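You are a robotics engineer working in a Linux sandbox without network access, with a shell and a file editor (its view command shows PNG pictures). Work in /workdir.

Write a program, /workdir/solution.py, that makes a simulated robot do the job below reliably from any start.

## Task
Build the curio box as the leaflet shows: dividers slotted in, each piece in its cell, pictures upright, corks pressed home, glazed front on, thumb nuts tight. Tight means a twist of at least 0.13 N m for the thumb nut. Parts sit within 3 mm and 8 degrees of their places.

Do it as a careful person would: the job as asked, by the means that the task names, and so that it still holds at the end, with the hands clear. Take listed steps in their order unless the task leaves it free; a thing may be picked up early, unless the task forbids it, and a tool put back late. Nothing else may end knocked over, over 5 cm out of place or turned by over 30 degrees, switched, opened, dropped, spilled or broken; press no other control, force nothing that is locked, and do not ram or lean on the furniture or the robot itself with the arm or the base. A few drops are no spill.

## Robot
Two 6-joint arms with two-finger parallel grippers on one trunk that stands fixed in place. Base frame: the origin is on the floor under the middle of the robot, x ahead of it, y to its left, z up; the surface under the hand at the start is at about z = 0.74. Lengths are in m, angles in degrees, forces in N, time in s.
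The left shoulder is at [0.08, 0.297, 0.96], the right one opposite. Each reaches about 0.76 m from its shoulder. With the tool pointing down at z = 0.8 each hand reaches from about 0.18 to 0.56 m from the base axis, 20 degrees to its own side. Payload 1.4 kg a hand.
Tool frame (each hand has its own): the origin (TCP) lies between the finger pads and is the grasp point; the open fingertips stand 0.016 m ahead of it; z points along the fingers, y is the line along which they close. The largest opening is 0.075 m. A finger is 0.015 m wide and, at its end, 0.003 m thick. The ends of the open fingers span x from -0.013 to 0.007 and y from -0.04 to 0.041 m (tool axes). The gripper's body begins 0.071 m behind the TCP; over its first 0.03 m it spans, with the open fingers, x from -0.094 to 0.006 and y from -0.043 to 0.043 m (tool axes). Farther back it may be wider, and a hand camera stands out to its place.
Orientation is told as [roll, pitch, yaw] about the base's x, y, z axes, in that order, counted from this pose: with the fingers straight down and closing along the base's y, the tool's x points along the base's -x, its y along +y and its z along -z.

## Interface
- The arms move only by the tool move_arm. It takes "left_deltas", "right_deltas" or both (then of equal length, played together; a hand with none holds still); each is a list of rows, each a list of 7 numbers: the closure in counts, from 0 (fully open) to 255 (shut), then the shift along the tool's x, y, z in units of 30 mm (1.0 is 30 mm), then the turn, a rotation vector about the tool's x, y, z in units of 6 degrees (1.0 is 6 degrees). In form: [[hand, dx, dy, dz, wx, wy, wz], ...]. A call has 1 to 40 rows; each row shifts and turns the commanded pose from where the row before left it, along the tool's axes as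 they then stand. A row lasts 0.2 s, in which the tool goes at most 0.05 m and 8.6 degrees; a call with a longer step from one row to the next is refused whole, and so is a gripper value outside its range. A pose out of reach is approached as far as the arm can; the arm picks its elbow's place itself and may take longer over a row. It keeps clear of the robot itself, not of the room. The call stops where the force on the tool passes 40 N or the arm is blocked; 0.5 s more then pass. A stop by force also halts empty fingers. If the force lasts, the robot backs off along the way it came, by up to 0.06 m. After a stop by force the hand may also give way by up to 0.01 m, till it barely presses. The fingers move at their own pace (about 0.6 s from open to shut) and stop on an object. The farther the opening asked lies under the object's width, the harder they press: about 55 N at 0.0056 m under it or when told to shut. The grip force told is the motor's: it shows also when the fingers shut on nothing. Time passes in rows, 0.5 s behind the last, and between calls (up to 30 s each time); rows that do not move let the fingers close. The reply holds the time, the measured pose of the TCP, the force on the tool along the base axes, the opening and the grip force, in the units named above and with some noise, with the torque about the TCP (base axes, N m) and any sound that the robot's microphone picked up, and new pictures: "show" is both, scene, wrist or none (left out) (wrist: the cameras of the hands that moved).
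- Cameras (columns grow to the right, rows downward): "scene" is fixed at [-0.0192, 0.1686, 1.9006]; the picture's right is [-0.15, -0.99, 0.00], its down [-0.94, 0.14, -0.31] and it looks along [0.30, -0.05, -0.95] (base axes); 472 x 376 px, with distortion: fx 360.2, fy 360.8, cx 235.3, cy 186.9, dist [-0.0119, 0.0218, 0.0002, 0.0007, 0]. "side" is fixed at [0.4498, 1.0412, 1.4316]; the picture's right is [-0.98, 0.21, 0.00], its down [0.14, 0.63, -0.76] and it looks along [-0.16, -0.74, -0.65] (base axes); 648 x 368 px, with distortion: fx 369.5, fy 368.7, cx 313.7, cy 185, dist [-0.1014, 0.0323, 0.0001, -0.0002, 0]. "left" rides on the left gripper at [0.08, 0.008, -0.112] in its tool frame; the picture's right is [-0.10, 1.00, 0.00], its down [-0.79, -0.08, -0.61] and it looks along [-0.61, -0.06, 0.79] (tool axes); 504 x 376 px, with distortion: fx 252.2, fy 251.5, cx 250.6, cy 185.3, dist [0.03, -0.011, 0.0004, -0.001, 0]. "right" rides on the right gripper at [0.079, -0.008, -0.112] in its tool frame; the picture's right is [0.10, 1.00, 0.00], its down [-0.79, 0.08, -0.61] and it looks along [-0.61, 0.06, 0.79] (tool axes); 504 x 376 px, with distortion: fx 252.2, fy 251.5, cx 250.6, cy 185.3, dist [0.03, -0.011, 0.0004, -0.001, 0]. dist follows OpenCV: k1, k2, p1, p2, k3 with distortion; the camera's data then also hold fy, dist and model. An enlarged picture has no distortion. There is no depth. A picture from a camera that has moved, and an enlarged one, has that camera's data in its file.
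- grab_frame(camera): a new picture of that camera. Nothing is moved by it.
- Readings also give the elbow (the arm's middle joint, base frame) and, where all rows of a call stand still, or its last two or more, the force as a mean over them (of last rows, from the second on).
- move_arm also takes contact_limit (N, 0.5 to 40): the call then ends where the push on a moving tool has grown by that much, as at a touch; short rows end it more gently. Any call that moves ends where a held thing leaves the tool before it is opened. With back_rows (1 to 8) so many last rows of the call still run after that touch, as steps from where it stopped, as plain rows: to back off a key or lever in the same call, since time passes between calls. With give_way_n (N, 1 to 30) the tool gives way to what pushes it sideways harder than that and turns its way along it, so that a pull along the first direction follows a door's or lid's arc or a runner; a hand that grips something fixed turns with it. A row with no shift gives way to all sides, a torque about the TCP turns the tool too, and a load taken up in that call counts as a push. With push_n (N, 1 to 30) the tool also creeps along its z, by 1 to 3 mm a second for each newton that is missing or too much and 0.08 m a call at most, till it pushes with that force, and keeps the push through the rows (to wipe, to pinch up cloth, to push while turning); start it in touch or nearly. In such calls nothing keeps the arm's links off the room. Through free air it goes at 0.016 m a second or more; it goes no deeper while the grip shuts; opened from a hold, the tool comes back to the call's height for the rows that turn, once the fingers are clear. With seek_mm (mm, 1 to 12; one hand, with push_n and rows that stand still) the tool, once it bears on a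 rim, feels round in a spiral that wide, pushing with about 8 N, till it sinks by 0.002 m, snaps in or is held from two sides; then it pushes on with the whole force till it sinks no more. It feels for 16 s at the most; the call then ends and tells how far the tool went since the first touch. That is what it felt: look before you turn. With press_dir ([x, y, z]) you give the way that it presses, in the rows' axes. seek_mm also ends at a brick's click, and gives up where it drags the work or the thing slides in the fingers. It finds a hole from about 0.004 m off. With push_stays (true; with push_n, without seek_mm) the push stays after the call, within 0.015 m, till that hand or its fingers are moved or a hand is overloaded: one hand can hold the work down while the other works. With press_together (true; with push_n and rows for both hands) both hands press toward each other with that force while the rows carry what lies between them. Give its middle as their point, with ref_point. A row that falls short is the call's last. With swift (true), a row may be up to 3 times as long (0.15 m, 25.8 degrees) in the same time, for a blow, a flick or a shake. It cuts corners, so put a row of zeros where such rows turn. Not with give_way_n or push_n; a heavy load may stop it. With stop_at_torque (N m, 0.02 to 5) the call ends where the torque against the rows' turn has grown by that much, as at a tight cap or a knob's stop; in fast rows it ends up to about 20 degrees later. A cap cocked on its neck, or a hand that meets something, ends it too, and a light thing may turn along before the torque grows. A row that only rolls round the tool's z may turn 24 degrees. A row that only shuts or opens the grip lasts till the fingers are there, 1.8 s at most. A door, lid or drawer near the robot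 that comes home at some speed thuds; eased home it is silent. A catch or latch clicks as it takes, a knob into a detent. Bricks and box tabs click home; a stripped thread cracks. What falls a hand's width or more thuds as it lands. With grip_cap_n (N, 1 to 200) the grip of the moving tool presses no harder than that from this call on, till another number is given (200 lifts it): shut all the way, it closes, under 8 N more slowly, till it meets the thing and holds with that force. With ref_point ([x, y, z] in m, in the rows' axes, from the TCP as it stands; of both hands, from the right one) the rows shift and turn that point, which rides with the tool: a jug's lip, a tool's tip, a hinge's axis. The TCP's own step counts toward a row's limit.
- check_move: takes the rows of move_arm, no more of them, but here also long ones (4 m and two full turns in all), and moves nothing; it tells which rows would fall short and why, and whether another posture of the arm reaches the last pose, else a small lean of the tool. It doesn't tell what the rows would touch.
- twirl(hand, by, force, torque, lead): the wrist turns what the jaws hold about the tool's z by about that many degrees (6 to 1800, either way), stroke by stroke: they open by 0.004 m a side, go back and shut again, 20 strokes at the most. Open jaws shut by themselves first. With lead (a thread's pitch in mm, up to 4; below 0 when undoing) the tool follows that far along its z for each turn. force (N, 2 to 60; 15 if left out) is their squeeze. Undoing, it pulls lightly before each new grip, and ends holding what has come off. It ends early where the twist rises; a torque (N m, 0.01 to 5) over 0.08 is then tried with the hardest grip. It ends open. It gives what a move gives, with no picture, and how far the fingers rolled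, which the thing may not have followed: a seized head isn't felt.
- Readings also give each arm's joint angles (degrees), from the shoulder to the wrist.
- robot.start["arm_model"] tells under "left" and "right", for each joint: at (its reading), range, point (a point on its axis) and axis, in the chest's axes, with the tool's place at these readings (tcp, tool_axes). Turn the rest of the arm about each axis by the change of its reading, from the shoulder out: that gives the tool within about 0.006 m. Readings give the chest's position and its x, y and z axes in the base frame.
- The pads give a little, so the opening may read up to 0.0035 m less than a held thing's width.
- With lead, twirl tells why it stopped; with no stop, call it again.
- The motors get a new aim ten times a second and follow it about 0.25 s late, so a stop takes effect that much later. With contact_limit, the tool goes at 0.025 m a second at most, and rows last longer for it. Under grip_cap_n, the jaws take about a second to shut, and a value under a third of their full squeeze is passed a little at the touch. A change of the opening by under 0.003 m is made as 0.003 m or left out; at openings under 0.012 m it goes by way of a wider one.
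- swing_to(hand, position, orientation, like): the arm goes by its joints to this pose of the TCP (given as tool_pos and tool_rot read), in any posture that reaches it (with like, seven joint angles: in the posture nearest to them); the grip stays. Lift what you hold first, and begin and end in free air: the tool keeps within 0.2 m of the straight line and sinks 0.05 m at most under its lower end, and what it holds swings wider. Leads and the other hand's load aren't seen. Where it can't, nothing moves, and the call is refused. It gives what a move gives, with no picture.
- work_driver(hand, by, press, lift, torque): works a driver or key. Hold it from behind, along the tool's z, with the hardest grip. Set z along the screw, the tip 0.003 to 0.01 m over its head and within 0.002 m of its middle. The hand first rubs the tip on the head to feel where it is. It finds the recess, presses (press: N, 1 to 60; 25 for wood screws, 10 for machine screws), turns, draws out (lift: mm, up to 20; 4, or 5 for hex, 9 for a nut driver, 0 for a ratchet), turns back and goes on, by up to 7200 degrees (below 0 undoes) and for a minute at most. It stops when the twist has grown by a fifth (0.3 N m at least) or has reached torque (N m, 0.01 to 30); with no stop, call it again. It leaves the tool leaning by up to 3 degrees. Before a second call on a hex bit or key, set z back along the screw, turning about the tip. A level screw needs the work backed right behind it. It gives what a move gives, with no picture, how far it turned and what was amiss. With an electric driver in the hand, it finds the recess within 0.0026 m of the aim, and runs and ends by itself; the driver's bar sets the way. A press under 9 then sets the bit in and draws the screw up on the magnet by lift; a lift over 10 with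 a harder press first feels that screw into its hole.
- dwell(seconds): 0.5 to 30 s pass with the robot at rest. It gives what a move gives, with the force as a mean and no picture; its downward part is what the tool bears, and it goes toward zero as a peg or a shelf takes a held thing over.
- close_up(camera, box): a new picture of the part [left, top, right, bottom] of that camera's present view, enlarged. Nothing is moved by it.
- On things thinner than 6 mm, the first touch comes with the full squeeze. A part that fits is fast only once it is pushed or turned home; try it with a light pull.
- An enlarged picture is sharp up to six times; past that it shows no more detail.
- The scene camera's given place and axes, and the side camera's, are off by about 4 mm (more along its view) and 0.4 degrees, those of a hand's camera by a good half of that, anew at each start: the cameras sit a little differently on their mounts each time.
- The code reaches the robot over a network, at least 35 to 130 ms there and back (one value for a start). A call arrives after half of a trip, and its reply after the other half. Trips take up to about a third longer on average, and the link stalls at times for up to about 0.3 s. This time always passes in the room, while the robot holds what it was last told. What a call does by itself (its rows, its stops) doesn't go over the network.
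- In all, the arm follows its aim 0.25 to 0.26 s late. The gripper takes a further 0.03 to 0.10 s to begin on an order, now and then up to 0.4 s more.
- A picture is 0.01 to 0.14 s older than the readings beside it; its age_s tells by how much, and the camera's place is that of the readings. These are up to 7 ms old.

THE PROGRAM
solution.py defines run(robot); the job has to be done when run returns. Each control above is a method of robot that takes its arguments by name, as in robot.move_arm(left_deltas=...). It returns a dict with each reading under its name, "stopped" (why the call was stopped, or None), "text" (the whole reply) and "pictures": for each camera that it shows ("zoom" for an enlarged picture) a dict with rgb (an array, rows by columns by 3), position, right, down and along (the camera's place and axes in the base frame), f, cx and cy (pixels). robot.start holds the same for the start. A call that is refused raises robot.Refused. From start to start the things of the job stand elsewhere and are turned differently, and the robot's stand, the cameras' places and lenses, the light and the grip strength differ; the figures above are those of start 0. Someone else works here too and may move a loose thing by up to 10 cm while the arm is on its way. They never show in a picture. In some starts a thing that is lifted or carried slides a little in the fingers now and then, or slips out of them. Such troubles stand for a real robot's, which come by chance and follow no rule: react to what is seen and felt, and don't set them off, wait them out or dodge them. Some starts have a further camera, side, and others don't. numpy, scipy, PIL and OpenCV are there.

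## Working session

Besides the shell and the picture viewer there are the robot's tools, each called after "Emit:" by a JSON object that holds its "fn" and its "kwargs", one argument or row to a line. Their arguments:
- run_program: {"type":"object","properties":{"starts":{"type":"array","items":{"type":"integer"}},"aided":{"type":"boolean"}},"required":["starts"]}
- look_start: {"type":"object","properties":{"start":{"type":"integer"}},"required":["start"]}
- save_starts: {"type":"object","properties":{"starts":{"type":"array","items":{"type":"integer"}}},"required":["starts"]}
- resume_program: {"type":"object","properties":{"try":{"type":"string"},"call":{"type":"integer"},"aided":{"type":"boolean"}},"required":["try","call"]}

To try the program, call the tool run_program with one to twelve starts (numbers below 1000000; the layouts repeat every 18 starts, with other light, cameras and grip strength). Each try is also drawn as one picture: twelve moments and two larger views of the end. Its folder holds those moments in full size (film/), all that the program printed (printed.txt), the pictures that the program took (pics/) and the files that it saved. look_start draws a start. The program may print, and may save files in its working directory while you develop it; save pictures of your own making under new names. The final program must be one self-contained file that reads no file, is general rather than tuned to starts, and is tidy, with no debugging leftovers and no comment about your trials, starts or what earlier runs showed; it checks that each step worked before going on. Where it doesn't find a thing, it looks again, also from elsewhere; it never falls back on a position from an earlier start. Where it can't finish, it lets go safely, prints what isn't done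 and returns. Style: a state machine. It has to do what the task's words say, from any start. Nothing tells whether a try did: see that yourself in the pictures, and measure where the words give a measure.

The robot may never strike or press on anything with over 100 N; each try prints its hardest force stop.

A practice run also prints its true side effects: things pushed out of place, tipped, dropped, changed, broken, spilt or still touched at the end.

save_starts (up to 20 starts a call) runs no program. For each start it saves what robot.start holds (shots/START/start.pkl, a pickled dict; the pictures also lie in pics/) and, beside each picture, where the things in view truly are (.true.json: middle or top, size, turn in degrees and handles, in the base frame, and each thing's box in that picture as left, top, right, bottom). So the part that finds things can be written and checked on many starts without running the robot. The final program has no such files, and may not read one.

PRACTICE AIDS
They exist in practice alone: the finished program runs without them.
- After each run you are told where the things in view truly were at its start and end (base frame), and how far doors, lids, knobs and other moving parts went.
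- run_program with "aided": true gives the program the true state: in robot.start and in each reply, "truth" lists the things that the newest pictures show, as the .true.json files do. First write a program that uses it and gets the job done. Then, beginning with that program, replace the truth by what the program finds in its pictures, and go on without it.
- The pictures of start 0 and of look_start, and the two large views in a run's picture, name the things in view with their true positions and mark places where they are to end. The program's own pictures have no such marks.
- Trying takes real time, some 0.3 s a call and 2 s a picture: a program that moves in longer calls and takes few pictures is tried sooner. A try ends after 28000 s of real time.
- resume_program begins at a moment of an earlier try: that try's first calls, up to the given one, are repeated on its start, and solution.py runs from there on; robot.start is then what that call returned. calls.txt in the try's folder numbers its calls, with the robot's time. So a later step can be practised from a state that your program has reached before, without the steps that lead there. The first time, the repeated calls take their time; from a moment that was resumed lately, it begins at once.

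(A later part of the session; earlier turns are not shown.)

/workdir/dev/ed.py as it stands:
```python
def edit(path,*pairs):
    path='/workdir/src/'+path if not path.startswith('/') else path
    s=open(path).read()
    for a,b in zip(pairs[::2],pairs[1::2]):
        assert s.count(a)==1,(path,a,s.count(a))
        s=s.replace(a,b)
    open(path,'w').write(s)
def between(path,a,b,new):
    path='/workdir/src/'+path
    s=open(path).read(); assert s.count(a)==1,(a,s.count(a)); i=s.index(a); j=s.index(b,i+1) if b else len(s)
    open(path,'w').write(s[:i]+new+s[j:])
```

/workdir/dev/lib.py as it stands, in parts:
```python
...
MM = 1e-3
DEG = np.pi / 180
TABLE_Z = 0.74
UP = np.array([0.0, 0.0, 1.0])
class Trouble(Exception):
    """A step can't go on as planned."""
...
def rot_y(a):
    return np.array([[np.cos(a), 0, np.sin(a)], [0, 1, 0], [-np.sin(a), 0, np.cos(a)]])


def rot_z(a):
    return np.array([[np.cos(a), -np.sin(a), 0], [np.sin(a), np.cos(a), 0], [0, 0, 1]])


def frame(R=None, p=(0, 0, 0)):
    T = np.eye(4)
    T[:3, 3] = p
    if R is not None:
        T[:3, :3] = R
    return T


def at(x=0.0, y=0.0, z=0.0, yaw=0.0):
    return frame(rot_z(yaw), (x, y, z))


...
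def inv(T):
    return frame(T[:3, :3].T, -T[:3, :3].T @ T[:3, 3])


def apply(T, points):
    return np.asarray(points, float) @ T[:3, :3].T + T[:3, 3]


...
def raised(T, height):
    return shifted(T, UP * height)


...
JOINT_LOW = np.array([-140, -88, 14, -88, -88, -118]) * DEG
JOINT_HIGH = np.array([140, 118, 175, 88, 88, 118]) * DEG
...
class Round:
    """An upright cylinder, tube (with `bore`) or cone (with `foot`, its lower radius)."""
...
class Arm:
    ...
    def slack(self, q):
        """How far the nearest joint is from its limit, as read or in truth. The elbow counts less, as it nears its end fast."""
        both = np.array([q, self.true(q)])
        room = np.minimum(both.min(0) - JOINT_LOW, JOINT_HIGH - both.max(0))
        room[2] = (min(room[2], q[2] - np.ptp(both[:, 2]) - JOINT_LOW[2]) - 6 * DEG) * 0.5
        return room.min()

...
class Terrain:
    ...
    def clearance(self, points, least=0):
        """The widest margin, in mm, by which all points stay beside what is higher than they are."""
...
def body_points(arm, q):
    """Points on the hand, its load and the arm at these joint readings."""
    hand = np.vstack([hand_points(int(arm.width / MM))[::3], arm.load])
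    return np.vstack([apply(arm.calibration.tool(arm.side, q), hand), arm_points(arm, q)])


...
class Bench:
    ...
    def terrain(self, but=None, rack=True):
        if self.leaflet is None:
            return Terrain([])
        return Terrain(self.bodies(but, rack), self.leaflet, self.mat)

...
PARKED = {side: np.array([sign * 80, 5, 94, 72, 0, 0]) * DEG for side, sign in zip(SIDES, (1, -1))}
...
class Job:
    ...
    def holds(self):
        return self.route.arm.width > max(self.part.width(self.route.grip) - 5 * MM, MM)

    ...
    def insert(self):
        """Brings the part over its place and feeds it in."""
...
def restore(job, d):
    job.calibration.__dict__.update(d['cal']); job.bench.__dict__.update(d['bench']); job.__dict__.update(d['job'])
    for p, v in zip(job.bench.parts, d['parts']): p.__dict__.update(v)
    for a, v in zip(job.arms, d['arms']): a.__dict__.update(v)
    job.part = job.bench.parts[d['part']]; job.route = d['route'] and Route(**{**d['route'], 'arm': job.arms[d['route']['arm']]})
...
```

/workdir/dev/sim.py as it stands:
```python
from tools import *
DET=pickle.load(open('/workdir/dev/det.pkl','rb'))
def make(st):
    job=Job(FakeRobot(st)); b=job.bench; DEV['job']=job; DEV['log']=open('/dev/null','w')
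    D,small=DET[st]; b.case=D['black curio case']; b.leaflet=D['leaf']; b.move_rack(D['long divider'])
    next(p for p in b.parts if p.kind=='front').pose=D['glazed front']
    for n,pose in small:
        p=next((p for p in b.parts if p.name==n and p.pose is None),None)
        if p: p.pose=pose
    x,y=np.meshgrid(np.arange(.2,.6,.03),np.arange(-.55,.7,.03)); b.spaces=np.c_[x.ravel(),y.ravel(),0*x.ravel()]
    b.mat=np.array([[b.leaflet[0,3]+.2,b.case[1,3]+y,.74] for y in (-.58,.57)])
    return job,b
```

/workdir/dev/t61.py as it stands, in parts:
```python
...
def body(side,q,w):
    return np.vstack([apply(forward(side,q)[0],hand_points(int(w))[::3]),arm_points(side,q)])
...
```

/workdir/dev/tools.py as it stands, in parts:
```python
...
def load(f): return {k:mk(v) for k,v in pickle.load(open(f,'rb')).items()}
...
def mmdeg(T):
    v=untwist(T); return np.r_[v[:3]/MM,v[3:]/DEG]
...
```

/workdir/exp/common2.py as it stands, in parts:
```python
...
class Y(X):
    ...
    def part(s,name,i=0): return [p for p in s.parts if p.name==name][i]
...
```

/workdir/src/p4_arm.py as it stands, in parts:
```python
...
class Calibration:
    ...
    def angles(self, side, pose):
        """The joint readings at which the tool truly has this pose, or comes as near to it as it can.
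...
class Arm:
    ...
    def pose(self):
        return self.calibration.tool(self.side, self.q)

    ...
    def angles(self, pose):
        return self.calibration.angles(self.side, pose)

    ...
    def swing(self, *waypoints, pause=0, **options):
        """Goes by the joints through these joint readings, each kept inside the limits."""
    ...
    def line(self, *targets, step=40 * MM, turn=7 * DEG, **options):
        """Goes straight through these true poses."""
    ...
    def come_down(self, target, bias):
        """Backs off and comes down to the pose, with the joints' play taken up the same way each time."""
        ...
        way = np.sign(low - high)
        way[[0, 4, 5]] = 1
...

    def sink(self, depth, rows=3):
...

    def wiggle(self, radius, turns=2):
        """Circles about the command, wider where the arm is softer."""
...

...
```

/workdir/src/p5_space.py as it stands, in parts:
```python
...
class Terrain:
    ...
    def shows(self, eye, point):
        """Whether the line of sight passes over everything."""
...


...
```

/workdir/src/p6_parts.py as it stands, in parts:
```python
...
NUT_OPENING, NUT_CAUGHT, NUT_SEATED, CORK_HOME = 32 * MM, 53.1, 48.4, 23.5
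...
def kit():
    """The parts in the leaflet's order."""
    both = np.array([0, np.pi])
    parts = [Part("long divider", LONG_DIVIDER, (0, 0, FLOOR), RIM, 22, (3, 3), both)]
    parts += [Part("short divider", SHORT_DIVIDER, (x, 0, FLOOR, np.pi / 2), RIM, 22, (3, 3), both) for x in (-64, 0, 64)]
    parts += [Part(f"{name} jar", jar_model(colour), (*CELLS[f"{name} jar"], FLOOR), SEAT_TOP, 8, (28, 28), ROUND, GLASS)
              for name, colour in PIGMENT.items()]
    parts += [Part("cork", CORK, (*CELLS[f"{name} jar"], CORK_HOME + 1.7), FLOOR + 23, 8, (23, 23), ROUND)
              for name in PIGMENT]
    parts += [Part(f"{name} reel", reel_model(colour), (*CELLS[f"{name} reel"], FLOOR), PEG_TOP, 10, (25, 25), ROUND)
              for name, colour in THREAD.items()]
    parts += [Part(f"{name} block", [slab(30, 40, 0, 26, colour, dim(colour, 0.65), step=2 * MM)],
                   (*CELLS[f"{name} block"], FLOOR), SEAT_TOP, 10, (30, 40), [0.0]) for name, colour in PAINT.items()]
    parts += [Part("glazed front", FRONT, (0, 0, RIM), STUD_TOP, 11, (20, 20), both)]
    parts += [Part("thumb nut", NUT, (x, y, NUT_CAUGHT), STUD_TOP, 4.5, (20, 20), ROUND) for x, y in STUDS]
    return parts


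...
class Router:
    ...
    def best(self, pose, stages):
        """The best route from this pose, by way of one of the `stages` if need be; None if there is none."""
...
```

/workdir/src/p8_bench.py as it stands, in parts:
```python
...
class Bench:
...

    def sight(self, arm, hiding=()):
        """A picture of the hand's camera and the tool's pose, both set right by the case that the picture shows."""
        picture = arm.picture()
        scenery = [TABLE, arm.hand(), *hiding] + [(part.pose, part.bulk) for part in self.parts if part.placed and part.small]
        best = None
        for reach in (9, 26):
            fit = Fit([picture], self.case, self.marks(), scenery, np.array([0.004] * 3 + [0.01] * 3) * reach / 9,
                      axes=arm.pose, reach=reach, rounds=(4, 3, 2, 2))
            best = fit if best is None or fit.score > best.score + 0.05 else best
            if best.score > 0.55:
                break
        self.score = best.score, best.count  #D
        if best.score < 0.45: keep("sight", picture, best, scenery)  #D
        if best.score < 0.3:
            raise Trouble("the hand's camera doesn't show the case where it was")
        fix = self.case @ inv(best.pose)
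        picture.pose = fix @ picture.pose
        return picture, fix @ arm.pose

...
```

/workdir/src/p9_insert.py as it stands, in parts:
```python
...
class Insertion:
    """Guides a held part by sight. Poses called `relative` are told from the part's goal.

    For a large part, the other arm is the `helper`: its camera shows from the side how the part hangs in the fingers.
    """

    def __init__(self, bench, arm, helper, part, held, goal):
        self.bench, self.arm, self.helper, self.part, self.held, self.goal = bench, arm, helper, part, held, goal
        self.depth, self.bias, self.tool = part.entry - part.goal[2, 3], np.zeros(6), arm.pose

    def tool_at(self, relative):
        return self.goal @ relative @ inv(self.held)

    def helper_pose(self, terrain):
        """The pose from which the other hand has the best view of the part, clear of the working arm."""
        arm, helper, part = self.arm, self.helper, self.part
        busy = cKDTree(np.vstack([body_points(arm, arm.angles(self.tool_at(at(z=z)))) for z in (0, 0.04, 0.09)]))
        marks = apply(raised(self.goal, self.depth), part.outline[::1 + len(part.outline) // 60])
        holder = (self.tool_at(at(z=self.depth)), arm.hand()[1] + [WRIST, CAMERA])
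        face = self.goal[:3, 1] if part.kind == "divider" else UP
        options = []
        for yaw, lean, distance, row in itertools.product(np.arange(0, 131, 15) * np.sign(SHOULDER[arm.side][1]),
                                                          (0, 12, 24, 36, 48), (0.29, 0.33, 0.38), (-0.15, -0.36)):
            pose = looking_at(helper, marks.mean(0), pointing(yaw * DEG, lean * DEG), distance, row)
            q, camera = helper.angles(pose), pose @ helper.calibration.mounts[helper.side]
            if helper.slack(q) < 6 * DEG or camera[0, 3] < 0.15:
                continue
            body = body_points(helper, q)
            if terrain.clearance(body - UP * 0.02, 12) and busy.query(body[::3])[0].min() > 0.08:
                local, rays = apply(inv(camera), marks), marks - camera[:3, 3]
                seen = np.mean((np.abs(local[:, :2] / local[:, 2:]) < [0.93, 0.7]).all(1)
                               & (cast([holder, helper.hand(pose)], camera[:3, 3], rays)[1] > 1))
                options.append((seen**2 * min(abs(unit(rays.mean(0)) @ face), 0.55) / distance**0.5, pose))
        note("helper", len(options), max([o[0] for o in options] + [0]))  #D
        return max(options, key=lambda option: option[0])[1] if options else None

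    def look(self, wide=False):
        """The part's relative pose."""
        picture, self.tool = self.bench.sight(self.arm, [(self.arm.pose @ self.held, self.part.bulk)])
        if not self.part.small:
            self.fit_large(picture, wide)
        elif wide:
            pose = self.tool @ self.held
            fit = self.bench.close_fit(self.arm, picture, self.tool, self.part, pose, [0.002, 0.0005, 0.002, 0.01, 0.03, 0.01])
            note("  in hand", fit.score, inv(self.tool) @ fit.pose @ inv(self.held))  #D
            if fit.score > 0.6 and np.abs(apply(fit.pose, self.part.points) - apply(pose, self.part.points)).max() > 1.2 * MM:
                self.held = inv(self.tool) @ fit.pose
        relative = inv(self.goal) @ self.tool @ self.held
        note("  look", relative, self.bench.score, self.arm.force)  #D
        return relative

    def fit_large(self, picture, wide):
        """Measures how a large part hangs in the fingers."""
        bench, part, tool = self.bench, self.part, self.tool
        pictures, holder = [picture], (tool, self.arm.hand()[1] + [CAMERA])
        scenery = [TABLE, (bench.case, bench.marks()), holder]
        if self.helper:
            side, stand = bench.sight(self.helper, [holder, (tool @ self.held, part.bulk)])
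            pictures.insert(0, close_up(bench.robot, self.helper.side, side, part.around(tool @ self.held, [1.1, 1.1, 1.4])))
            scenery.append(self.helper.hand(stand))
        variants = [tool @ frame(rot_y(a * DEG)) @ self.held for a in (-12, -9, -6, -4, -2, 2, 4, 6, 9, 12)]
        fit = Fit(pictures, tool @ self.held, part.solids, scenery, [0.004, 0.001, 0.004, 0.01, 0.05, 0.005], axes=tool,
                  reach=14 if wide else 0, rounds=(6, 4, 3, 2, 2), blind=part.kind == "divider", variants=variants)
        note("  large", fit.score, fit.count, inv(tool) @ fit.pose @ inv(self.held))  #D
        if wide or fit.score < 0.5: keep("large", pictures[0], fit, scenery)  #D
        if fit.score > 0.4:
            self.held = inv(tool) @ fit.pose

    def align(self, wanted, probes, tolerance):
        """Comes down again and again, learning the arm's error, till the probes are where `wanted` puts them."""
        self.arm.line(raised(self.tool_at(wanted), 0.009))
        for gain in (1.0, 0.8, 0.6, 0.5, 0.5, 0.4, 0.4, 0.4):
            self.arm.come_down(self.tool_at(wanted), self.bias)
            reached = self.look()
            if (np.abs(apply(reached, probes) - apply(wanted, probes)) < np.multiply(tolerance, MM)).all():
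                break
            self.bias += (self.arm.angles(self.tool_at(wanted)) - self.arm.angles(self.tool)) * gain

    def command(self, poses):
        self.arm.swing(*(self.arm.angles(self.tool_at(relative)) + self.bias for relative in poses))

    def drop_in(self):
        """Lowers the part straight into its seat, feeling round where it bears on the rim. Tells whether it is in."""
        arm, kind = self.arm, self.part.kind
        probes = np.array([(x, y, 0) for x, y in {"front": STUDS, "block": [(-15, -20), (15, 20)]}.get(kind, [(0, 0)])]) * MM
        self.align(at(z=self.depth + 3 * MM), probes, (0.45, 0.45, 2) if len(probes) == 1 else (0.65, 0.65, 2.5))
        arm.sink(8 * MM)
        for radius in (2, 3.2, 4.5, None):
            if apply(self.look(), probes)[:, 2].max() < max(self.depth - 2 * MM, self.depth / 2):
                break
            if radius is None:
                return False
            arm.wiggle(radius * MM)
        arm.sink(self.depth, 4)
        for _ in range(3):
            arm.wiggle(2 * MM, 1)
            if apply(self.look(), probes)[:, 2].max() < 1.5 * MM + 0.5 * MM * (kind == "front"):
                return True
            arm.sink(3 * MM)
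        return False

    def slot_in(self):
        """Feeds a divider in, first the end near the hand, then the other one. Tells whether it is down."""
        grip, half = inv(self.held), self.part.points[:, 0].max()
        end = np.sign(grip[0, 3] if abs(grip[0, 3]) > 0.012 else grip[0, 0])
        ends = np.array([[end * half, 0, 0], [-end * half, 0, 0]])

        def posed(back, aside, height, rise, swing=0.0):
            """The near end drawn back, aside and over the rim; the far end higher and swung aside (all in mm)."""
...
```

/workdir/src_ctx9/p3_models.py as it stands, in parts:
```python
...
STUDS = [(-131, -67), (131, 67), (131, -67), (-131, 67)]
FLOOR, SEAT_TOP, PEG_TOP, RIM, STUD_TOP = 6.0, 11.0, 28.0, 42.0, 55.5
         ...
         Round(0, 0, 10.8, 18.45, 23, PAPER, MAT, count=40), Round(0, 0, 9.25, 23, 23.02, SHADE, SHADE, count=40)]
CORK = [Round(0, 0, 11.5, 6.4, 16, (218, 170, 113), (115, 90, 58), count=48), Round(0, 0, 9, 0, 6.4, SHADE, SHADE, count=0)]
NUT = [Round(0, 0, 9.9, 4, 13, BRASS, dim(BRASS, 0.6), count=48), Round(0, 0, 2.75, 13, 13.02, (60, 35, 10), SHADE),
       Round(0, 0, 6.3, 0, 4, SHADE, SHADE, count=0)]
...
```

```bash
cd /workdir; awk '$2=="l" && $1>880 && $1<1060' runs/043_start20/moves.txt | cut -c1-125 | awk 'NR%2==0' | head -60; grep -n "JOINT_LOW\|JOINT_HIGH" src/p1*.py | head -3
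```

```text
884 l 4 c255  p [430.1 177.8 28.8] lag [-1.7 1.3 -5.2] q [18.7 33.2 0.0 113.3 14.2 95.9 18.8] F [-1.2 0.7 4.8] w 29.2 34.3
887 l 1 c255  p [430.2 177.7 29.1] lag [-0.5 0.6 -1.9] q [18.7 33.1 0.0 113.4 14.2 95.9 18.7] F [-3.5 0.1 1.0] w 29.2 33.5
889 l 2 c129  p [432.5 175.7 84.3] lag [-1.1 1.1 5.1] q [18.9 26.4 0.0 108.6 25.9 95.9 18.7] F [-0.2 0.6 -1.2] w 37.4 0.2
931 l 1 c139 200 p [110.1 584.4 257.2] lag [-0.0 -0.3 2.5] q [-79.9 5.2 0.0 94.3 71.6 90.3 0.3] F [0.0 1.7 0.3] w 34.0 0.1
934 l 2 c139  p [330.6 452.5 57.9] lag [-1.6 1.3 0.6] q [-31.9 21.8 0.0 121.9 31.3 98.2 59.6] F [-2.3 -1.6 1.4] w 34.0 0.0
936 l 4 c139  p [329.0 453.1 26.3] lag [-0.8 1.0 0.8] q [-32.2 26.6 0.0 124.3 24.1 98.2 59.3] F [-0.2 0.0 0.7] w 34.0 0.1
938 l 6 c255  p [326.8 451.1 76.2] lag [3.4 2.6 8.0] q [-32.1 19.5 0.0 120.1 36.6 98.2 59.4] F [-1.9 -1.9 -3.6] w 18.9 57.6
946 l 2 c255  p [398.3 147.2 88.6] lag [1.3 0.4 4.1] q [25.9 29.8 0.0 101.1 45.4 80.3 -62.6] F [-1.4 0.5 -1.2] w 18.9 57.0
951 l 7 c255  p [397.4 148.3 83.5] lag [1.5 1.3 2.8] q [26.0 29.3 0.0 103.2 43.0 80.8 -62.7] F [-2.8 0.7 -0.1] w 18.9 56.7
959 l 7 c255  p [400.2 147.8 84.7] lag [0.9 1.3 2.5] q [25.9 30.0 0.0 101.8 43.9 80.8 -62.0] F [0.2 -0.5 -1.8] w 18.9 56.8
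967 l 3 c255  p [400.1 148.6 76.0] lag [0.7 1.0 3.1] q [25.8 30.8 0.0 102.8 42.1 80.7 -62.5] F [-0.6 -0.7 -1.3] w 18.9 56.8
972 l 7 c255  p [400.6 148.1 67.5] lag [0.2 1.5 -1.9] q [25.8 31.5 0.0 103.9 39.9 80.7 -62.5] F [0.1 -0.3 2.5] w 19.2 57.1
977 l 1 c163  p [400.2 147.7 67.0] lag [0.5 0.8 -0.1] q [25.9 31.6 0.0 103.8 40.0 80.7 -62.5] F [-0.9 1.5 0.2] w 27.0 0.0
982 l 1 c139 200 p [400.6 147.8 123.0] lag [-0.4 0.3 4.1] q [25.9 26.6 0.0 97.5 51.6 80.7 -62.5] F [-0.8 0.2 -0.7] w 34.0 0.1
986 l 2 c139  p [472.0 365.6 53.7] lag [-3.0 2.6 -1.4] q [-9.1 33.9 0.0 105.1 20.5 91.6 6.6] F [0.4 0.0 2.3] w 34.0 0.1
988 l 4 c139  p [468.7 367.1 21.5] lag [-2.2 2.5 -1.2] q [-9.4 38.1 0.0 106.6 15.4 91.5 6.4] F [0.2 -0.7 0.5] w 34.0 0.0
992 l 6 c255  p [467.6 365.3 71.4] lag [1.1 1.6 7.0] q [-9.2 32.0 0.0 103.2 25.7 91.5 6.5] F [0.1 -0.2 -0.4] w 18.5 33.9
999 l 2 c255  p [335.1 269.9 86.9] lag [-1.8 2.4 -0.2] q [8.6 13.1 0.0 125.7 46.3 108.1 105.9] F [1.2 0.5 1.4] w 18.5 34.2
1002 l 7 c255  p [334.6 272.7 77.2] lag [-2.1 2.8 0.5] q [8.5 14.3 0.0 127.0 43.9 108.9 106.2] F [2.4 -0.3 0.4] w 18.5 33.5
1006 l 4 c255  p [334.2 273.1 72.2] lag [-1.7 2.3 -4.9] q [8.4 15.0 0.0 127.5 42.7 108.7 106.1] F [-0.3 -0.8 5.5] w 18.5 34.1
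1010 l 1 c255 200 p [334.2 272.9 72.1] lag [-1.7 2.5 -4.8] q [8.4 15.0 0.0 127.6 42.6 108.7 106.1] F [-0.8 -0.5 6.2] w 18.1 5
1012 l 14 c255  p [333.8 282.2 71.6] lag [0.8 1.0 -0.2] q [0.4 15.5 0.0 127.0 42.9 70.2 -102.7] F [-2.7 0.5 3.4] w 18.1 56.8
1014 l 28 c146  p [335.4 274.2 70.4] lag [-0.4 1.5 2.3] q [8.1 15.6 0.0 127.2 42.6 108.7 106.2] F [-0.3 0.4 0.3] w 32.2 0.1
1018 l 14 c255  p [330.6 277.3 70.6] lag [0.7 1.5 0.2] q [4.6 5.9 0.0 140.5 14.0 90.4 2.4] F [-0.8 -0.7 2.4] w 18.9 56.9
1020 l 1 c146  p [334.6 281.3 70.0] lag [-0.5 1.7 0.9] q [0.5 15.3 0.0 127.7 41.7 70.1 -102.6] F [0.0 -0.2 0.3] w 31.8 0.1
1024 l 1 c255 200 p [333.9 274.0 69.9] lag [-0.2 1.7 3.4] q [8.3 15.5 0.0 127.5 42.6 108.9 106.6] F [-1.2 0.4 -0.1] w 18.9 56
1026 l 14 c255  p [334.0 281.4 69.3] lag [-0.0 1.3 1.1] q [0.5 15.4 0.0 127.8 41.5 70.1 -102.4] F [-3.7 -0.7 3.0] w 18.5 57.2
1028 l 28 c146  p [335.0 274.4 70.3] lag [-1.0 1.3 3.7] q [8.1 15.4 0.0 127.4 42.4 108.7 106.1] F [-3.2 -0.4 0.6] w 31.4 0.1
1032 l 14 c255  p [330.3 277.5 69.9] lag [0.8 1.2 0.1] q [4.5 6.0 0.0 140.6 13.9 90.2 2.1] F [-2.9 -0.3 7.8] w 18.1 57.4
1034 l 1 c146  p [334.1 281.8 70.1] lag [-0.1 1.1 -0.0] q [0.5 15.2 0.0 127.8 41.5 70.3 -102.0] F [-0.2 0.4 0.9] w 32.2 0.0
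1038 l 1 c255 200 p [334.6 274.2 69.0] lag [-0.9 2.3 5.4] q [8.2 15.7 0.0 127.4 42.4 108.8 106.4] F [-0.8 0.3 1.0] w 18.9 56.
1040 l 14 c255  p [334.5 282.0 68.3] lag [-0.6 0.8 1.3] q [0.4 15.7 0.0 127.7 41.3 70.2 -102.5] F [-4.2 0.0 3.9] w 18.9 57.0
1042 l 28 c146  p [334.9 275.0 69.0] lag [-1.3 1.6 6.0] q [8.1 15.4 0.0 127.8 41.8 108.9 106.3] F [-1.0 0.4 0.4] w 31.8 0.1
1046 l 14 c255  p [332.0 277.7 68.6] lag [-0.9 0.7 0.4] q [4.5 6.4 0.0 140.7 13.2 90.4 2.3] F [-3.0 0.1 8.1] w 18.5 56.5
1048 l 1 c146  p [334.2 280.7 68.3] lag [-0.3 1.9 0.8] q [0.5 15.7 0.0 127.8 41.2 69.9 -101.9] F [0.0 0.3 0.5] w 31.4 0.1
1052 l 1 c255 200 p [335.4 274.6 69.0] lag [-1.9 1.8 6.4] q [8.1 15.6 0.0 127.5 42.0 108.8 106.0] F [-0.4 -0.5 0.4] w 18.5 56
1054 l 14 c255  p [335.3 281.5 68.3] lag [-1.4 1.1 0.3] q [0.4 15.6 0.0 127.9 40.9 69.9 -102.0] F [-1.9 -0.3 5.7] w 18.1 57.2
1056 l 28 c146  p [334.9 274.6 68.4] lag [-1.7 2.0 7.0] q [8.0 15.8 0.0 127.4 42.1 108.8 106.0] F [-3.7 1.0 0.9] w 32.2 0.1
140:JOINT_LOW = np.array([-140, -88, 14, -88, -88, -118]) * DEG
141:JOINT_HIGH = np.array([140, 118, 175, 88, 88, 118]) * DEG
```

```bash
cd /workdir/dev; cat > t75.py <<'EOF'
from sim import *
job,b=make(4); d=pickle.load(open('/workdir/runs/043_start22/ck/0345_recover.pkl','rb')); restore(job,d)
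arm=job.route.arm; T=b.terrain(); goal=PARKED['right']
print('leaflet',mmdeg(b.leaflet), 'mat y',b.mat[:,1].min(),b.mat[:,1].max())
def why(a,g):
    count=int(np.abs(g-a).max()/(3*DEG))+2
    for k in range(1,count):
        q=a+(g-a)*k/count; w=body_points(arm,q)-UP*.015
        if not T.clearance(w,7):
            i,j=np.clip(np.round((w[:,:2]-T.ORIGIN)/MM),0,np.subtract(T.SHAPE,1)).astype(int).T; h=np.minimum((w[:,2]-TABLE_Z)/MM,255)-T.maps[3][i,j]
            return k,count,w[h.argmin()]/MM,T.maps[3][i,j][h.argmin()],h.argmin(),len(w)
print(why(arm.q,goal))
def back(q,angle): return np.clip(q + angle * DEG * np.array([0, -1, 0.45, 0.4, 0, 0]), JOINT_LOW + 0.1, JOINT_HIGH - 0.1)
for a in (12,24,40,60):
    v=back(arm.q,a); print(a,v/DEG,arm.slack(v)/DEG,why(arm.q,v),why(v,goal))
for a in (12,24,40,60):
    v=back(goal,a); print(a,v/DEG,arm.slack(v)/DEG,why(goal,v),why(back(arm.q,24),v))
EOF
python3 t75.py
```

```text
leaflet [636.5 244.2 740.    0.    0.    1.1] mat y -0.39727712523735625 0.7534545872002172
(25, 47, array([ 535.5, -520.5,  853. ]), np.uint8(210), np.int64(559), 653)
12 [56.7 42.8 62.9 32.5 41.9 42.7] 19.262261999296292 None (25, 47, array([ 517.7, -515.5,  879.4]), np.uint8(210), np.int64(559), 653)
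24 [56.7 30.8 68.3 37.3 41.9 42.7] 22.464887263146533 None (25, 47, array([ 497.8, -513.3,  904.7]), np.uint8(210), np.int64(583), 653)
40 [56.7 14.8 75.5 43.7 41.9 42.7] 26.710946823115144 None (26, 47, array([ 456.3, -515.9,  928.4]), np.uint8(210), np.int64(559), 653)
60 [56.7 -5.2 84.5 51.7 41.9 42.7] 31.99639864362031 None (28, 47, array([ 396.7, -527.1,  946.8]), np.uint8(210), np.int64(559), 653)
12 [-80.   -7.   99.4  76.8   0.    0. ] 6.080812263178516 None (26, 47, array([ 458.3, -516.5,  926.6]), np.uint8(210), np.int64(559), 653)
24 [-80.  -19.  104.8  81.6   0.    0. ] 1.510562876564067 None (27, 47, array([ 415. , -518.2,  947.1]), np.uint8(210), np.int64(559), 653)
40 [-80.  -35.  112.   82.3   0.    0. ] 1.083950415890696 None None
60 [-80.  -55.  121.   82.3   0.    0. ] 1.339425362173384 (19, 21, array([  91.2, -362.6,  991. ]), np.uint8(254), np.int64(596), 653) (46, 47, array([  90.8, -359.3,  987.9]), np.uint8(254), np.int64(596), 653)
```

```bash
cd /workdir; grep -n "left the tool\|thud\|heard: [^s]" runs/0[34]*/log.txt | cut -c1-170 | head -20; grep -v "head pan\|surprise" runs/043_start34/log.txt | grep -B32 -A8 -m1 "jaws have missed" | cut -c1-140
```

```text
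runs/036_start1/log.txt:276:    TEXT 408 heard: thud
runs/036_start1/log.txt:277:    TEXT 409 heard: thud, thud, thud, thud
runs/036_start1/log.txt:284:    TEXT 418 stopped in row 7 (right hand): the held thing left the tool; the commanded pose is now the measured one
runs/036_start1/log.txt:285:TROUBLE short divider the right arm stopped: stopped in row 7 (right hand): the held thing left the tool; the commanded pose is now the measur
runs/036_start3/log.txt:141:    TEXT 217 heard: thud, thud
runs/036_start5/log.txt:52:    TEXT 72 stopped in row 7 (right hand): the held thing left the tool; the commanded pose is now the measured one
runs/036_start5/log.txt:53:TROUBLE long divider the right arm stopped: stopped in row 7 (right hand): the held thing left the tool; the commanded pose is now the measured
runs/036_start7/log.txt:140:    TEXT 211 stopped in row 2 (left hand): the held thing left the tool; the commanded pose is now the measured one
runs/036_start7/log.txt:141:TROUBLE short divider the left arm stopped: stopped in row 2 (left hand): the held thing left the tool; the commanded pose is now the measured
runs/039_start16/log.txt:344:    TEXT 509 stopped in row 6 (right hand): the held thing left the tool; the commanded pose is now the measured one
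runs/039_start16/log.txt:345:TROUBLE blue jar the right arm stopped: stopped in row 6 (right hand): the held thing left the tool; the commanded pose is now the measured o
runs/043_start34/log.txt:948:    TEXT 1716 stopped in row 6 (right hand): the held thing left the tool; the commanded pose is now the measured one
runs/043_start34/log.txt:949:TROUBLE thumb nut the right arm stopped: stopped in row 6 (right hand): the held thing left the tool; the commanded pose is now the measured 
  route [641.7 434.3] (15.16 stage left 48.00 -7.08 0.00 [370.7 34.5])
== approach thumb nut call 1446 t 1524 cpu 146 mem 235
  locate thumb nut {thumb nut: 0.95} [2.6 -1.5 0.0 | 0.0 0.0 0.0]
  hover 0.85 103 [-0.8 0.8 -0.8 | -0.0 -0.0 0.0]
  close 0.79 98 [0.5 -0.5 0.8 | 0.0 0.0 0.0]
== grip thumb nut call 1451 t 1539 cpu 146 mem 235
  at grip [1.4 0.5 -0.7 | -0.3 0.4 0.2] [-3.6 -3.1 0.1]
  shut 18.70 34.50 [1.4 0.8 -0.8 | -0.1 0.5 0.5] [-2.5 -2.5 0.3]
  held 0.79 66 [0.4 0.5 -0.5 | 0.2 0.0 -0.1] ideal [-1.0 0.5 0.2 | 0.2 -0.5 -0.1]
  held 0.80 65 [0.0 0.1 0.2 | 0.0 -0.0 -0.0] ideal [-1.0 0.6 0.5 | 0.2 -0.5 -0.2]
== insert thumb nut call 1465 t 1550 cpu 146 mem 235
  over [-1.0 -2.3 -3.2 | 0.5 0.2 0.2] (0.65 485)
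  in hand 0.80 [0.0 -0.0 0.1 | -0.1 0.2 0.1]
  look [-6.3 -2.2 63.9 | 0.1 -0.2 -0.1] (0.65 485) [0.7 -0.1 -0.1]
  look [-2.0 -1.6 5.8 | 0.4 0.4 -0.2] (0.50 345) [-5.8 -0.6 -0.4]
  look [-1.3 0.8 6.9 | 0.2 -0.1 0.3] (0.50 363) [-4.3 -1.3 0.9]
  look [1.2 1.2 7.4 | 0.3 -0.1 0.3] (0.51 360) [-1.6 -0.1 -0.3]
  look [0.2 -1.1 4.0 | -0.5 -0.0 -0.3] (0.51 334) [-6.0 -0.5 0.2]
  look [0.9 0.3 6.5 | 0.2 -0.2 -0.2] (0.50 349) [-0.3 -0.4 0.6]
  look [0.2 -1.8 3.7 | -0.2 -0.1 0.0] (0.52 334) [0.7 -0.3 1.2]
  look [-0.3 -1.8 4.5 | -0.1 0.1 0.0] (0.49 336) [-0.8 -0.7 0.7]
  look [1.3 1.7 5.9 | 0.1 -0.0 0.1] (0.51 354) [0.4 -0.3 1.1]
  look [0.9 2.6 3.0 | 0.4 -0.0 0.0] (0.49 345) [-2.6 -0.7 2.3]
  look [-1.3 4.2 2.9 | 0.8 0.1 0.1] (0.49 351) [2.4 -0.4 2.7]
  look [-1.6 5.4 3.4 | 1.1 0.3 0.3] (0.50 354) [1.0 -0.1 3.5]
  look [-4.1 7.0 0.3 | 1.6 0.3 0.7] (0.48 359) [3.6 -0.4 1.3]
  look [-4.0 7.0 0.3 | 1.3 0.4 0.5] (0.51 360) [3.8 0.8 2.2]
== start_nut thumb nut call 1497 t 1600 cpu 157 mem 235
  stroke 2.00 120.00 [-4.7 -3.7 1.1 | 0.5 -0.3 -0.7]
  twists [8.0 6.0] [-6.2 -6.1 0.4] 18.40
    kept k/1505_close
  nut 52.83 52.64 0.25 [-0.3 -2.0 -0.2 | 0.0 0.0 0.0] tool [-2.7 2.8 3.3 | -0.1 0.0 -0.3] (0.51 334)
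TROUBLE thumb nut the jaws have missed the nut
== recover thumb nut call 1507 t 1619 cpu 159 mem 235
== survey thumb nut call 1510 t 1627 cpu 159 mem 235
find_case 0.74 0.79 [1.5 -2.9 0.0 | -0.0 0.0 -0.3] [-0.6 -1.2 0.0 | -0.0 0.0 -0.3]
assign 3 () [1.0 1.0]
== choose thumb nut call 1521 t 1627 cpu 161 mem 242
== screw thumb nut call 1521 t 1627 cpu 161 mem 242
  stroke 2.00 120.00 [303.3 404.5 -488.2 | 72.2 6.3 144.3]
    kept k/1528_close
```

```bash
cd /workdir; for f in 039_start16:345 036_start5:53 036_start7:141; do r=${f%:*}; n=${f#*:}; echo "## $r"; sed -n "$((n-9)),$((n+16))p" runs/$r/log.txt | grep -v "head pan\|surprise" | cut -c1-150; done; sed -n 935,975p runs/043_start34/log.txt | grep -v "head pan" | cut -c1-140
```

```text
## 039_start16
  locate blue jar {blue jar: 0.88, red jar: 0.27, green jar: 0.00} [7.5 -4.6 0.0 | 0.0 0.0 0.0]
  hover 1.00 54 [-2.4 -1.4 0.3 | 0.0 -0.0 -0.0]
  close 0.81 166 [1.4 1.0 -0.4 | -0.0 0.1 -0.0]
== grip blue jar call 494 t 487 cpu 70 mem 241
  at grip [4.3 1.8 2.5 | -0.3 0.6 0.2] [3.7 -0.6 -0.1]
  shut 23.90 36.40 [4.2 2.2 1.5 | -0.3 0.6 0.2] [0.0 -0.1 -0.2]
    kept k/0508_close
  held 0.35 101 [0.4 0.5 -0.5 | 0.0 -0.0 -0.0] ideal [-3.8 0.5 -2.1 | 0.0 -0.6 -0.1]
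    TEXT 509 stopped in row 6 (right hand): the held thing left the tool; the commanded pose is now the measured one
TROUBLE blue jar the right arm stopped: stopped in row 6 (right hand): the held thing left the tool; the commanded pose is now the measured one
== recover blue jar call 509 t 501 cpu 70 mem 241
== survey blue jar call 511 t 504 cpu 70 mem 241
find_case 0.79 0.74 [-2.2 0.4 -0.0 | 0.0 0.0 -0.0] [-0.0 0.0 -0.0 | 0.0 0.0 -0.0]
assign 15 () [0.8 0.8 0.9]
== choose blue jar call 527 t 510 cpu 73 mem 255
  route [727.5 -367.5] (16.53 stage right 48.00 -8.17 0.00 [360.0 30.0])
== approach blue jar call 528 t 510 cpu 74 mem 255
  locate blue jar {blue jar: 0.88, red jar: 0.10, green jar: 0.02} [-9.0 -4.5 0.0 | 0.0 0.0 0.0]
  hover 0.98 53 [2.2 -0.5 -0.7 | -0.0 0.0 0.0]
    kept k/0532_close
  close 0.22 171 [0.7 0.4 -1.5 | 0.0 0.0 0.0]
== grip blue jar call 532 t 520 cpu 74 mem 255
  at grip [0.0 0.6 -1.0 | -0.1 -0.2 -0.2] [-0.8 0.3 1.3]
  shut 25.80 33.30 [2.7 0.3 1.0 | -0.2 0.4 -0.1] [-1.0 0.0 0.4]
    kept k/0538_close
  held 0.44 106 [-1.9 0.4 -0.2 | -0.1 0.1 0.1] ideal [-4.5 0.4 -1.1 | -0.1 -0.3 0.1]
## 036_start5
  shut 4.30 11.50 [-1.0 1.1 -0.3 | -0.7 -0.1 0.3] [-1.9 -0.9 2.4]
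  rack truth (([641.0 -260.0 23.0] 4) ([606.0 -181.0 22.0] 0) ([609.0 -341.0 22.0] 0) ([574.0 -261.0 22.0] 0))
  lift [-2.5 -0.4 0.6] 4.00 10.00 [3.1 -0.1 1.5] (([640.0 -260.0 23.0] 7) ([606.0 -181.0 22.0] 0) ([609.0 -341.0 22.0] 0) ([574.0 -261.0 22.0] 0))
  lift [-2.7 0.9 1.4] 4.00 9.70 [0.0 0.1 -1.6] (([640.0 -260.0 23.0] 7) ([606.0 -181.0 23.0] 0) ([609.0 -341.0 23.0] 0) ([574.0 -261.0 22.0] 0))
  lift [-3.6 -1.7 3.6] 4.00 8.40 [-5.3 -0.1 -1.3] (([639.0 -260.0 25.0] 8) ([606.0 -181.0 24.0] 2) ([609.0 -341.0 24.0] 2) ([573.0 -261.0 23.0] 2))
  lift [-3.2 1.5 20.0] 4.00 8.90 [-2.9 0.4 -1.0] (([640.0 -259.0 37.0] 11) ([608.0 -181.0 23.0] 2) ([610.0 -341.0 23.0] 2) ([575.0 -262.0 23.0] 2))
  firm 4.00 (([640.0 -259.0 37.0] 11) ([607.0 -181.0 22.0] 0) ([610.0 -341.0 22.0] 0) ([574.0 -262.0 22.0] 0))
== insert long divider call 71 t 95 cpu 12 mem 249
    TEXT 72 stopped in row 7 (right hand): the held thing left the tool; the commanded pose is now the measured one
TROUBLE long divider the right arm stopped: stopped in row 7 (right hand): the held thing left the tool; the commanded pose is now the measured one
== recover long divider call 72 t 97 cpu 13 mem 249
== survey long divider call 72 t 97 cpu 13 mem 249
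find_case 0.86 0.79 [-0.9 -2.2 -0.0 | 0.0 -0.0 1.0] [-0.1 0.0 -0.0 | 0.0 -0.0 -0.0]
assign 15 () [0.7 0.8 0.8]
== search long divider call 91 t 104 cpu 16 mem 255
== choose long divider call 91 t 104 cpu 16 mem 255
== survey long divider call 91 t 104 cpu 16 mem 255
find_case 0.87 0.79 [-0.9 -2.2 -0.0 | 0.0 -0.0 1.0] [0.0 0.0 -0.0 | 0.0 -0.0 0.0]
assign 15 () [0.7 0.8 0.8]
== search long divider call 108 t 104 cpu 19 mem 255
== choose long divider call 108 t 104 cpu 19 mem 255
== survey long divider call 108 t 104 cpu 19 mem 255
find_case 0.86 0.79 [-0.9 -2.2 -0.0 | 0.0 -0.0 1.0] [-0.0 0.0 -0.0 | 0.0 -0.0 0.0]
assign 15 () [0.7 0.8 0.8]
== search long divider call 125 t 104 cpu 22 mem 263
== choose long divider call 125 t 104 cpu 22 mem 263
## 036_start7
  hover 1.00 50 [0.0 2.4 0.1 | -0.0 0.0 -1.9]
== grip short divider call 200 t 206 cpu 28 mem 235
  at grip [-0.0 -0.2 0.1 | 0.2 0.1 0.1] [-2.4 1.7 -0.8]
  rack truth (([645.0 -224.0 22.0] 0) ([614.0 -143.0 22.0] 0))
  shut 8.60 4.20 [-1.8 1.4 1.7 | -0.3 -0.1 0.1] [-4.4 3.5 0.8]
  rack truth (([648.0 -225.0 23.0] 1) ([617.0 -144.0 23.0] 2))
  lift [-1.5 -1.4 2.5] 6.20 8.00 [7.1 -6.5 -2.8] (([648.0 -226.0 23.0] 1) ([616.0 -144.0 23.0] 9))
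  lift [-1.2 -0.4 3.0] 5.90 6.30 [-6.6 5.6 -0.5] (([648.0 -225.0 22.0] 0) ([616.0 -144.0 23.0] 7))
    TEXT 211 stopped in row 2 (left hand): the held thing left the tool; the commanded pose is now the measured one
TROUBLE short divider the left arm stopped: stopped in row 2 (left hand): the held thing left the tool; the commanded pose is now the measured one
== recover short divider call 211 t 215 cpu 28 mem 235
== survey short divider call 213 t 216 cpu 28 mem 235
find_case 0.86 0.94 [1.2 0.6 -0.0 | -0.0 0.0 0.0] [0.0 0.0 -0.0 | -0.0 0.0 0.0]
assign 19 () [0.8 0.8 0.9]
== search short divider call 226 t 225 cpu 31 mem 240
== choose short divider call 226 t 225 cpu 31 mem 240
  route [661.8 -221.7] None
== survey short divider call 227 t 225 cpu 32 mem 240
find_case 0.86 0.94 [1.2 0.6 -0.0 | -0.0 0.0 -0.0] [-0.0 0.0 -0.0 | -0.0 0.0 -0.0]
assign 18 () [0.8 0.8 0.9]
== search short divider call 238 t 225 cpu 36 mem 240
== choose short divider call 238 t 225 cpu 36 mem 240
  route [663.2 -220.2] None
== survey short divider call 239 t 225 cpu 37 mem 240
find_case 0.86 0.94 [1.2 0.6 -0.0 | -0.0 0.0 0.0] [0.0 -0.0 -0.0 | -0.0 0.0 0.0]
assign 22 () [0.8 0.8 0.9]
  nut 53.10 52.83 0.36 [-0.2 -1.3 -0.3 | 0.0 0.0 0.0] tool [1.7 0.7 0.4 | -0.4 0.1 0.5] (0.54 336)
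TROUBLE thumb nut the jaws have missed the nut
== recover thumb nut call 1693 t 1800 cpu 184 mem 242
== survey thumb nut call 1695 t 1806 cpu 184 mem 242
find_case 0.74 0.80 [1.5 -0.7 0.0 | -0.0 0.0 0.0] [-0.1 -0.3 0.0 | -0.0 0.0 0.0]
assign 3 () [1.0 1.0]
== choose thumb nut call 1706 t 1806 cpu 186 mem 242
== screw thumb nut call 1706 t 1806 cpu 186 mem 242
  stroke 2.00 120.00 [303.8 403.0 -492.1 | 72.1 6.5 144.3]
    kept k/1713_close
  nut 53.10 51.42 0.26 [-0.3 -0.9 -1.7 | 0.0 -0.0 0.0] tool [1.3 1.4 2.3 | -0.4 -0.0 0.2] (0.55 335)
TROUBLE thumb nut the jaws have missed the nut
== finish thumb nut call 1715 t 1820 cpu 187 mem 242
    TEXT 1716 stopped in row 6 (right hand): the held thing left the tool; the commanded pose is now the measured one
TROUBLE thumb nut the right arm stopped: stopped in row 6 (right hand): the held thing left the tool; the commanded pose is now the measured
```

```bash
cd /workdir; cp -r src src_ctx10; cat > dev/e1.py <<'EOF'
import sys; sys.path.insert(0,'dev'); from ed import *
between('p9_insert.py','    def align(self',None,'''    def align(self, wanted, probes, tolerance):
        """Comes down again and again, learning the arm's error, till the probes are where `wanted` puts them."""
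        rounds = [(1.0, 0.01)] * (not self.bias.any()) + [(gain, 0) for gain in (0.8, 0.6, 0.5, 0.5, 0.4, 0.4, 0.4)]
        for gain, height in rounds:
            target = raised(self.tool_at(wanted), height)
            self.arm.come_down(target, self.bias)
            reached = self.look()
            if (np.abs(apply(reached, probes) - apply(wanted, probes)) < np.multiply(tolerance, MM)).all():
                break
            self.bias += (self.arm.angles(target) - self.arm.angles(self.tool)) * gain
        return reached

    def command(self, poses):
        self.arm.swing(*(self.arm.angles(self.tool_at(relative)) + self.bias for relative in poses))

    def drop_in(self):
        """Lowers the part into its seat, starting a little elsewhere each time it bears on the rim. Tells whether it is in."""
        arm, kind = self.arm, self.part.kind
        probes = np.array([(x, y, 0) for x, y in {"front": STUDS, "block": [(-15, -20), (15, 20)]}.get(kind, [(0, 0)])]) * MM

        def under(height):
            offsets = apply(self.look(), probes) - probes
            return offsets[:, 2].max() < height and np.abs(offsets[:, :2]).max() < 3.2 * MM

        for x, y in self.SPOTS * MM:
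            reached = self.align(at(x, y, self.depth + 4.5 * MM), probes, (0.5, 0.45, 2) if len(probes) == 1 else (0.65, 0.65, 2.5))
            arm.sink(reached[2, 3] - self.depth + 4.5 * MM)
            entered = under(max(self.depth - 2 * MM, self.depth / 2))
            if not entered:
                arm.wiggle(2 * MM, 1)
                entered = under(max(self.depth - 2 * MM, self.depth / 2))
            for depth in (self.depth, 3 * MM, 3 * MM) if entered else ():
                arm.sink(depth, 4)
                arm.wiggle(2 * MM, 1)
                if under(1.5 * MM + 0.5 * MM * (kind == "front")):
                    return True
            arm.line(raised(self.tool_at(at(x, y, self.depth)), 0.012), step=10 * MM)
        return False

    def slot_in(self):
        """Feeds a divider in, first the end near the hand, then the other one. Tells whether it is down."""
        grip, half = inv(self.held), self.part.points[:, 0].max()
        end = np.sign(grip[0, 3] if abs(grip[0, 3]) > 0.012 else grip[0, 0])
        ends = np.array([[end * half, 0, 0], [-end * half, 0, 0]])

        def posed(height, rise, near=0.0, far=0.0):
            """The near end at a height over the rim, the far end higher, and each of them aside (all in mm)."""
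            turn = rot_z(end * (near - far) * MM / 2 / half) @ rot_y(end * rise * MM / 2 / half)
            return at(end * half, near * MM, self.depth + height * MM) @ frame(turn) @ at(-end * half)

        def heights():
            return (apply(self.look(), ends)[:, 2] - self.depth) / MM

        def enters(index, aside):
            """Lowers one end into its groove, and moves it to and fro where it bears on the rim."""
            height = -4 - index * self.RISE
            self.command([posed(height + above, self.RISE, aside, aside) for above in (4, 2, 0)])
            for amount in (2.5, 4, 6):
                if heights()[index] < -1.5:
                    return True
                self.command([posed(height, self.RISE, aside + way * amount * (1 - index), aside + way * amount * (1 + index / 2))
                              for way in (1, 1, -1, -1, 1, 1, -1, -1, 0)])
            return heights()[index] < -1.5

        for aside in (0, 0.5, -0.5):
            self.align(posed(4, self.RISE, aside, aside), ends, [(0.8, 0.35, 2), (3, 0.7, 3)])
            if enters(0, aside) and enters(1, aside):
                break
            self.command([posed(height, self.RISE, aside, aside) for height in (0, 6, 12)])
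        else:
            return False
        height = -4 - self.RISE / 2
        for _ in range(8):
            self.command([posed(height - step, 0) for step in (4, 8, 12)])
            now = heights()
            if now.mean() > height - 2:
                if now.max() < 4 - self.depth / MM:
                    return True
                self.arm.wiggle(2 * MM)
            height = now.mean()
        return False
''')
edit('p9_insert.py','''    For a large part, the other arm is the `helper`: its camera shows from the side how the part hangs in the fingers.
    """
''','''    For a large part, the other arm is the `helper`: its camera shows from the side how the part hangs in the fingers.
    """
    SPOTS = np.array([(0, 0), (0.8, 0), (-0.8, 0), (0, -0.7), (0, 0.7), (1.6, 0), (-1.6, 0)])
    RISE = 6
''',
'''        self.depth, self.bias, self.tool = part.entry - part.goal[2, 3], np.zeros(6), arm.pose
''','''        self.depth, self.bias, self.tool = part.entry - part.goal[2, 3], np.zeros(6), arm.pose
        self.fixes = {}
''',
'busy.query(body[::3])[0].min() > 0.08:','busy.query(body[::3])[0].min() > 0.085 + 0.01 * min(part.tries, 3):',
'''    def look(self, wide=False):
        """The part's relative pose."""
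        picture, self.tool = self.bench.sight(self.arm, [(self.arm.pose @ self.held, self.part.bulk)])
''','''    def sight(self, arm, hiding):
        """Like the bench's sight. Where the camera is too low to show the case, the last correction holds."""
        picture, tool = self.bench.sight(arm, hiding, self.fixes.get(arm))
        self.fixes[arm] = tool @ inv(arm.pose)
        return picture, tool

    def look(self, wide=False):
        """The part's relative pose."""
        picture, self.tool = self.sight(self.arm, [(self.arm.pose @ self.held, self.part.bulk)])
''','side, stand = bench.sight(self.helper,','side, stand = self.sight(self.helper,')
edit('p8_bench.py','def sight(self, arm, hiding=()):','def sight(self, arm, hiding=(), fix=None):',
'''        """A picture of the hand's camera and the tool's pose, both set right by the case that the picture shows."""''',
'''        """A picture of the hand's camera and the tool's pose, both set right by the case that it shows, or else by `fix`."""''',
'''        if best.score < 0.3:
            raise Trouble("the hand's camera doesn't show the case where it was")
        fix = self.case @ inv(best.pose)
''','''        if best.score > (0.3 if fix is None else 0.4):
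            fix = self.case @ inv(best.pose)
        elif fix is None:
            raise Trouble("the hand's camera doesn't show the case where it was")
''')
edit('p3_models.py','NUT = [Round(0, 0, 9.9, 4','NUT = [Round(0, 0, 9.95, 4','CORK = [Round(0, 0, 11.5,','CORK = [Round(0, 0, 11.45,')
edit('p6_parts.py','(x, y, NUT_CAUGHT), STUD_TOP, 4.5','(x, y, NUT_CAUGHT), STUD_TOP + 1, 4.5')
edit('p5_space.py','JOINT_LOW + 0.1, JOINT_HIGH - 0.1)\n                for angle in (12, 24, 40, 60)]','JOINT_LOW + 0.17, JOINT_HIGH - 0.17)\n                for angle in (12, 24, 40, 60, 80)]')
EOF
python3 dev/e1.py; grep -n "def get_in_step" -A6 src/p4_arm.py; ls dev/t36.py && cat dev/t36.py | head -40
```

```text
177:    def get_in_step(self):
178-        """After a stop the robot's commanded pose is only roughly known; an absolute move sets it anew."""
179-        roll, pitch, yaw = Rotation.from_matrix(self.command[:3, :3] @ DOWN).as_euler("xyz", degrees=True)
180-        self.take(self.robot.swing_to(hand=self.side, position=self.command[:3, 3].tolist(), orientation=[roll, pitch, yaw]))
181-        self.in_step = True
182-
183-    def line(self, *targets, step=40 * MM, turn=7 * DEG, **options):
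dev/t36.py
from tools import *
from scipy.optimize import linear_sum_assignment
PARTS=[p for p in kit() if p.kind not in('divider','front')]; KINDS={p.name:p.solids for p in PARTS}
FULL=RACK+[slab(258,3,5,40,LONG_DIVIDER[0].top,LONG_DIVIDER[0].side)]+[slab(130,3,5,40,SHORT_DIVIDER[0].top,SHORT_DIVIDER[0].side,m) for m in ((-80,-34),(80,-34),(0,-68))]
def err(T,t): return np.r_[(T[:2,3]-t['centre'][:2])/MM,wrap(yaw_of(T)-t['yaw']*DEG)/DEG]
out={}
for st in (map(int,sys.argv[1:]) if sys.argv[1:] else range(18)):
    P=list(load(survey_dir(st)+'/survey.pkl').values()); T=truths(st); t0=time.process_time(); O=Overview(P,BENCH); s=f'{st} '; R={}
    for name,S,turns in (('black curio case',CASE,np.arange(0,180,10)*DEG),('long divider',FULL_RACK,np.arange(0,180,10)*DEG),('glazed front',FRONT,np.arange(0,180,10)*DEG),('leaf',LEAFLET,[0.])):
        sc,X=O.find_large(S,turns); R[name]=X; s+=f'|{sc:.2f} '
        O.hide([(X,S)],3); X=X@at(0,.034*(S is FULL_RACK)); c=T['black curio case'][0]['centre']
        s+=','.join(map(str,err(X,T[name][0] if name in T else dict(centre=np.add(c[:2],np.array(LEAF[st])*MM),yaw=0)).round().astype(int)))
    t1=time.process_time(); F=O.find_small(KINDS); M=np.array([[f[p.name][0] for f in F] for p in PARTS]); a,b=linear_sum_assignment(-M); bad=[]; L=[]; ye=[]
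    for i,j in zip(a,b):
        p=PARTS[i]; X=F[j][p.name][1]; L.append((p.name,X)); ts=T.get(tname(p),[])
        if ts and p.kind!='cork' and min(norm(err(X,t)[:2]) for t in ts)>25: bad.append(p.name)
        if p.kind=='block' and ts: ye.append(round(wrap(err(X,ts[0])[2],180)))
    out[st]=(R,L); lo=M[a,b].argmin()
    print(s,len(F),bad,ye,PARTS[a[lo]].name,round(M[a,b].min(),2),[round(float(M[:,j].max()),2) for j in range(len(F)) if j not in b],f'{t1-t0:.1f} {time.process_time()-t1:.1f}')
pickle.dump(out,open('det.pkl','wb'))
```

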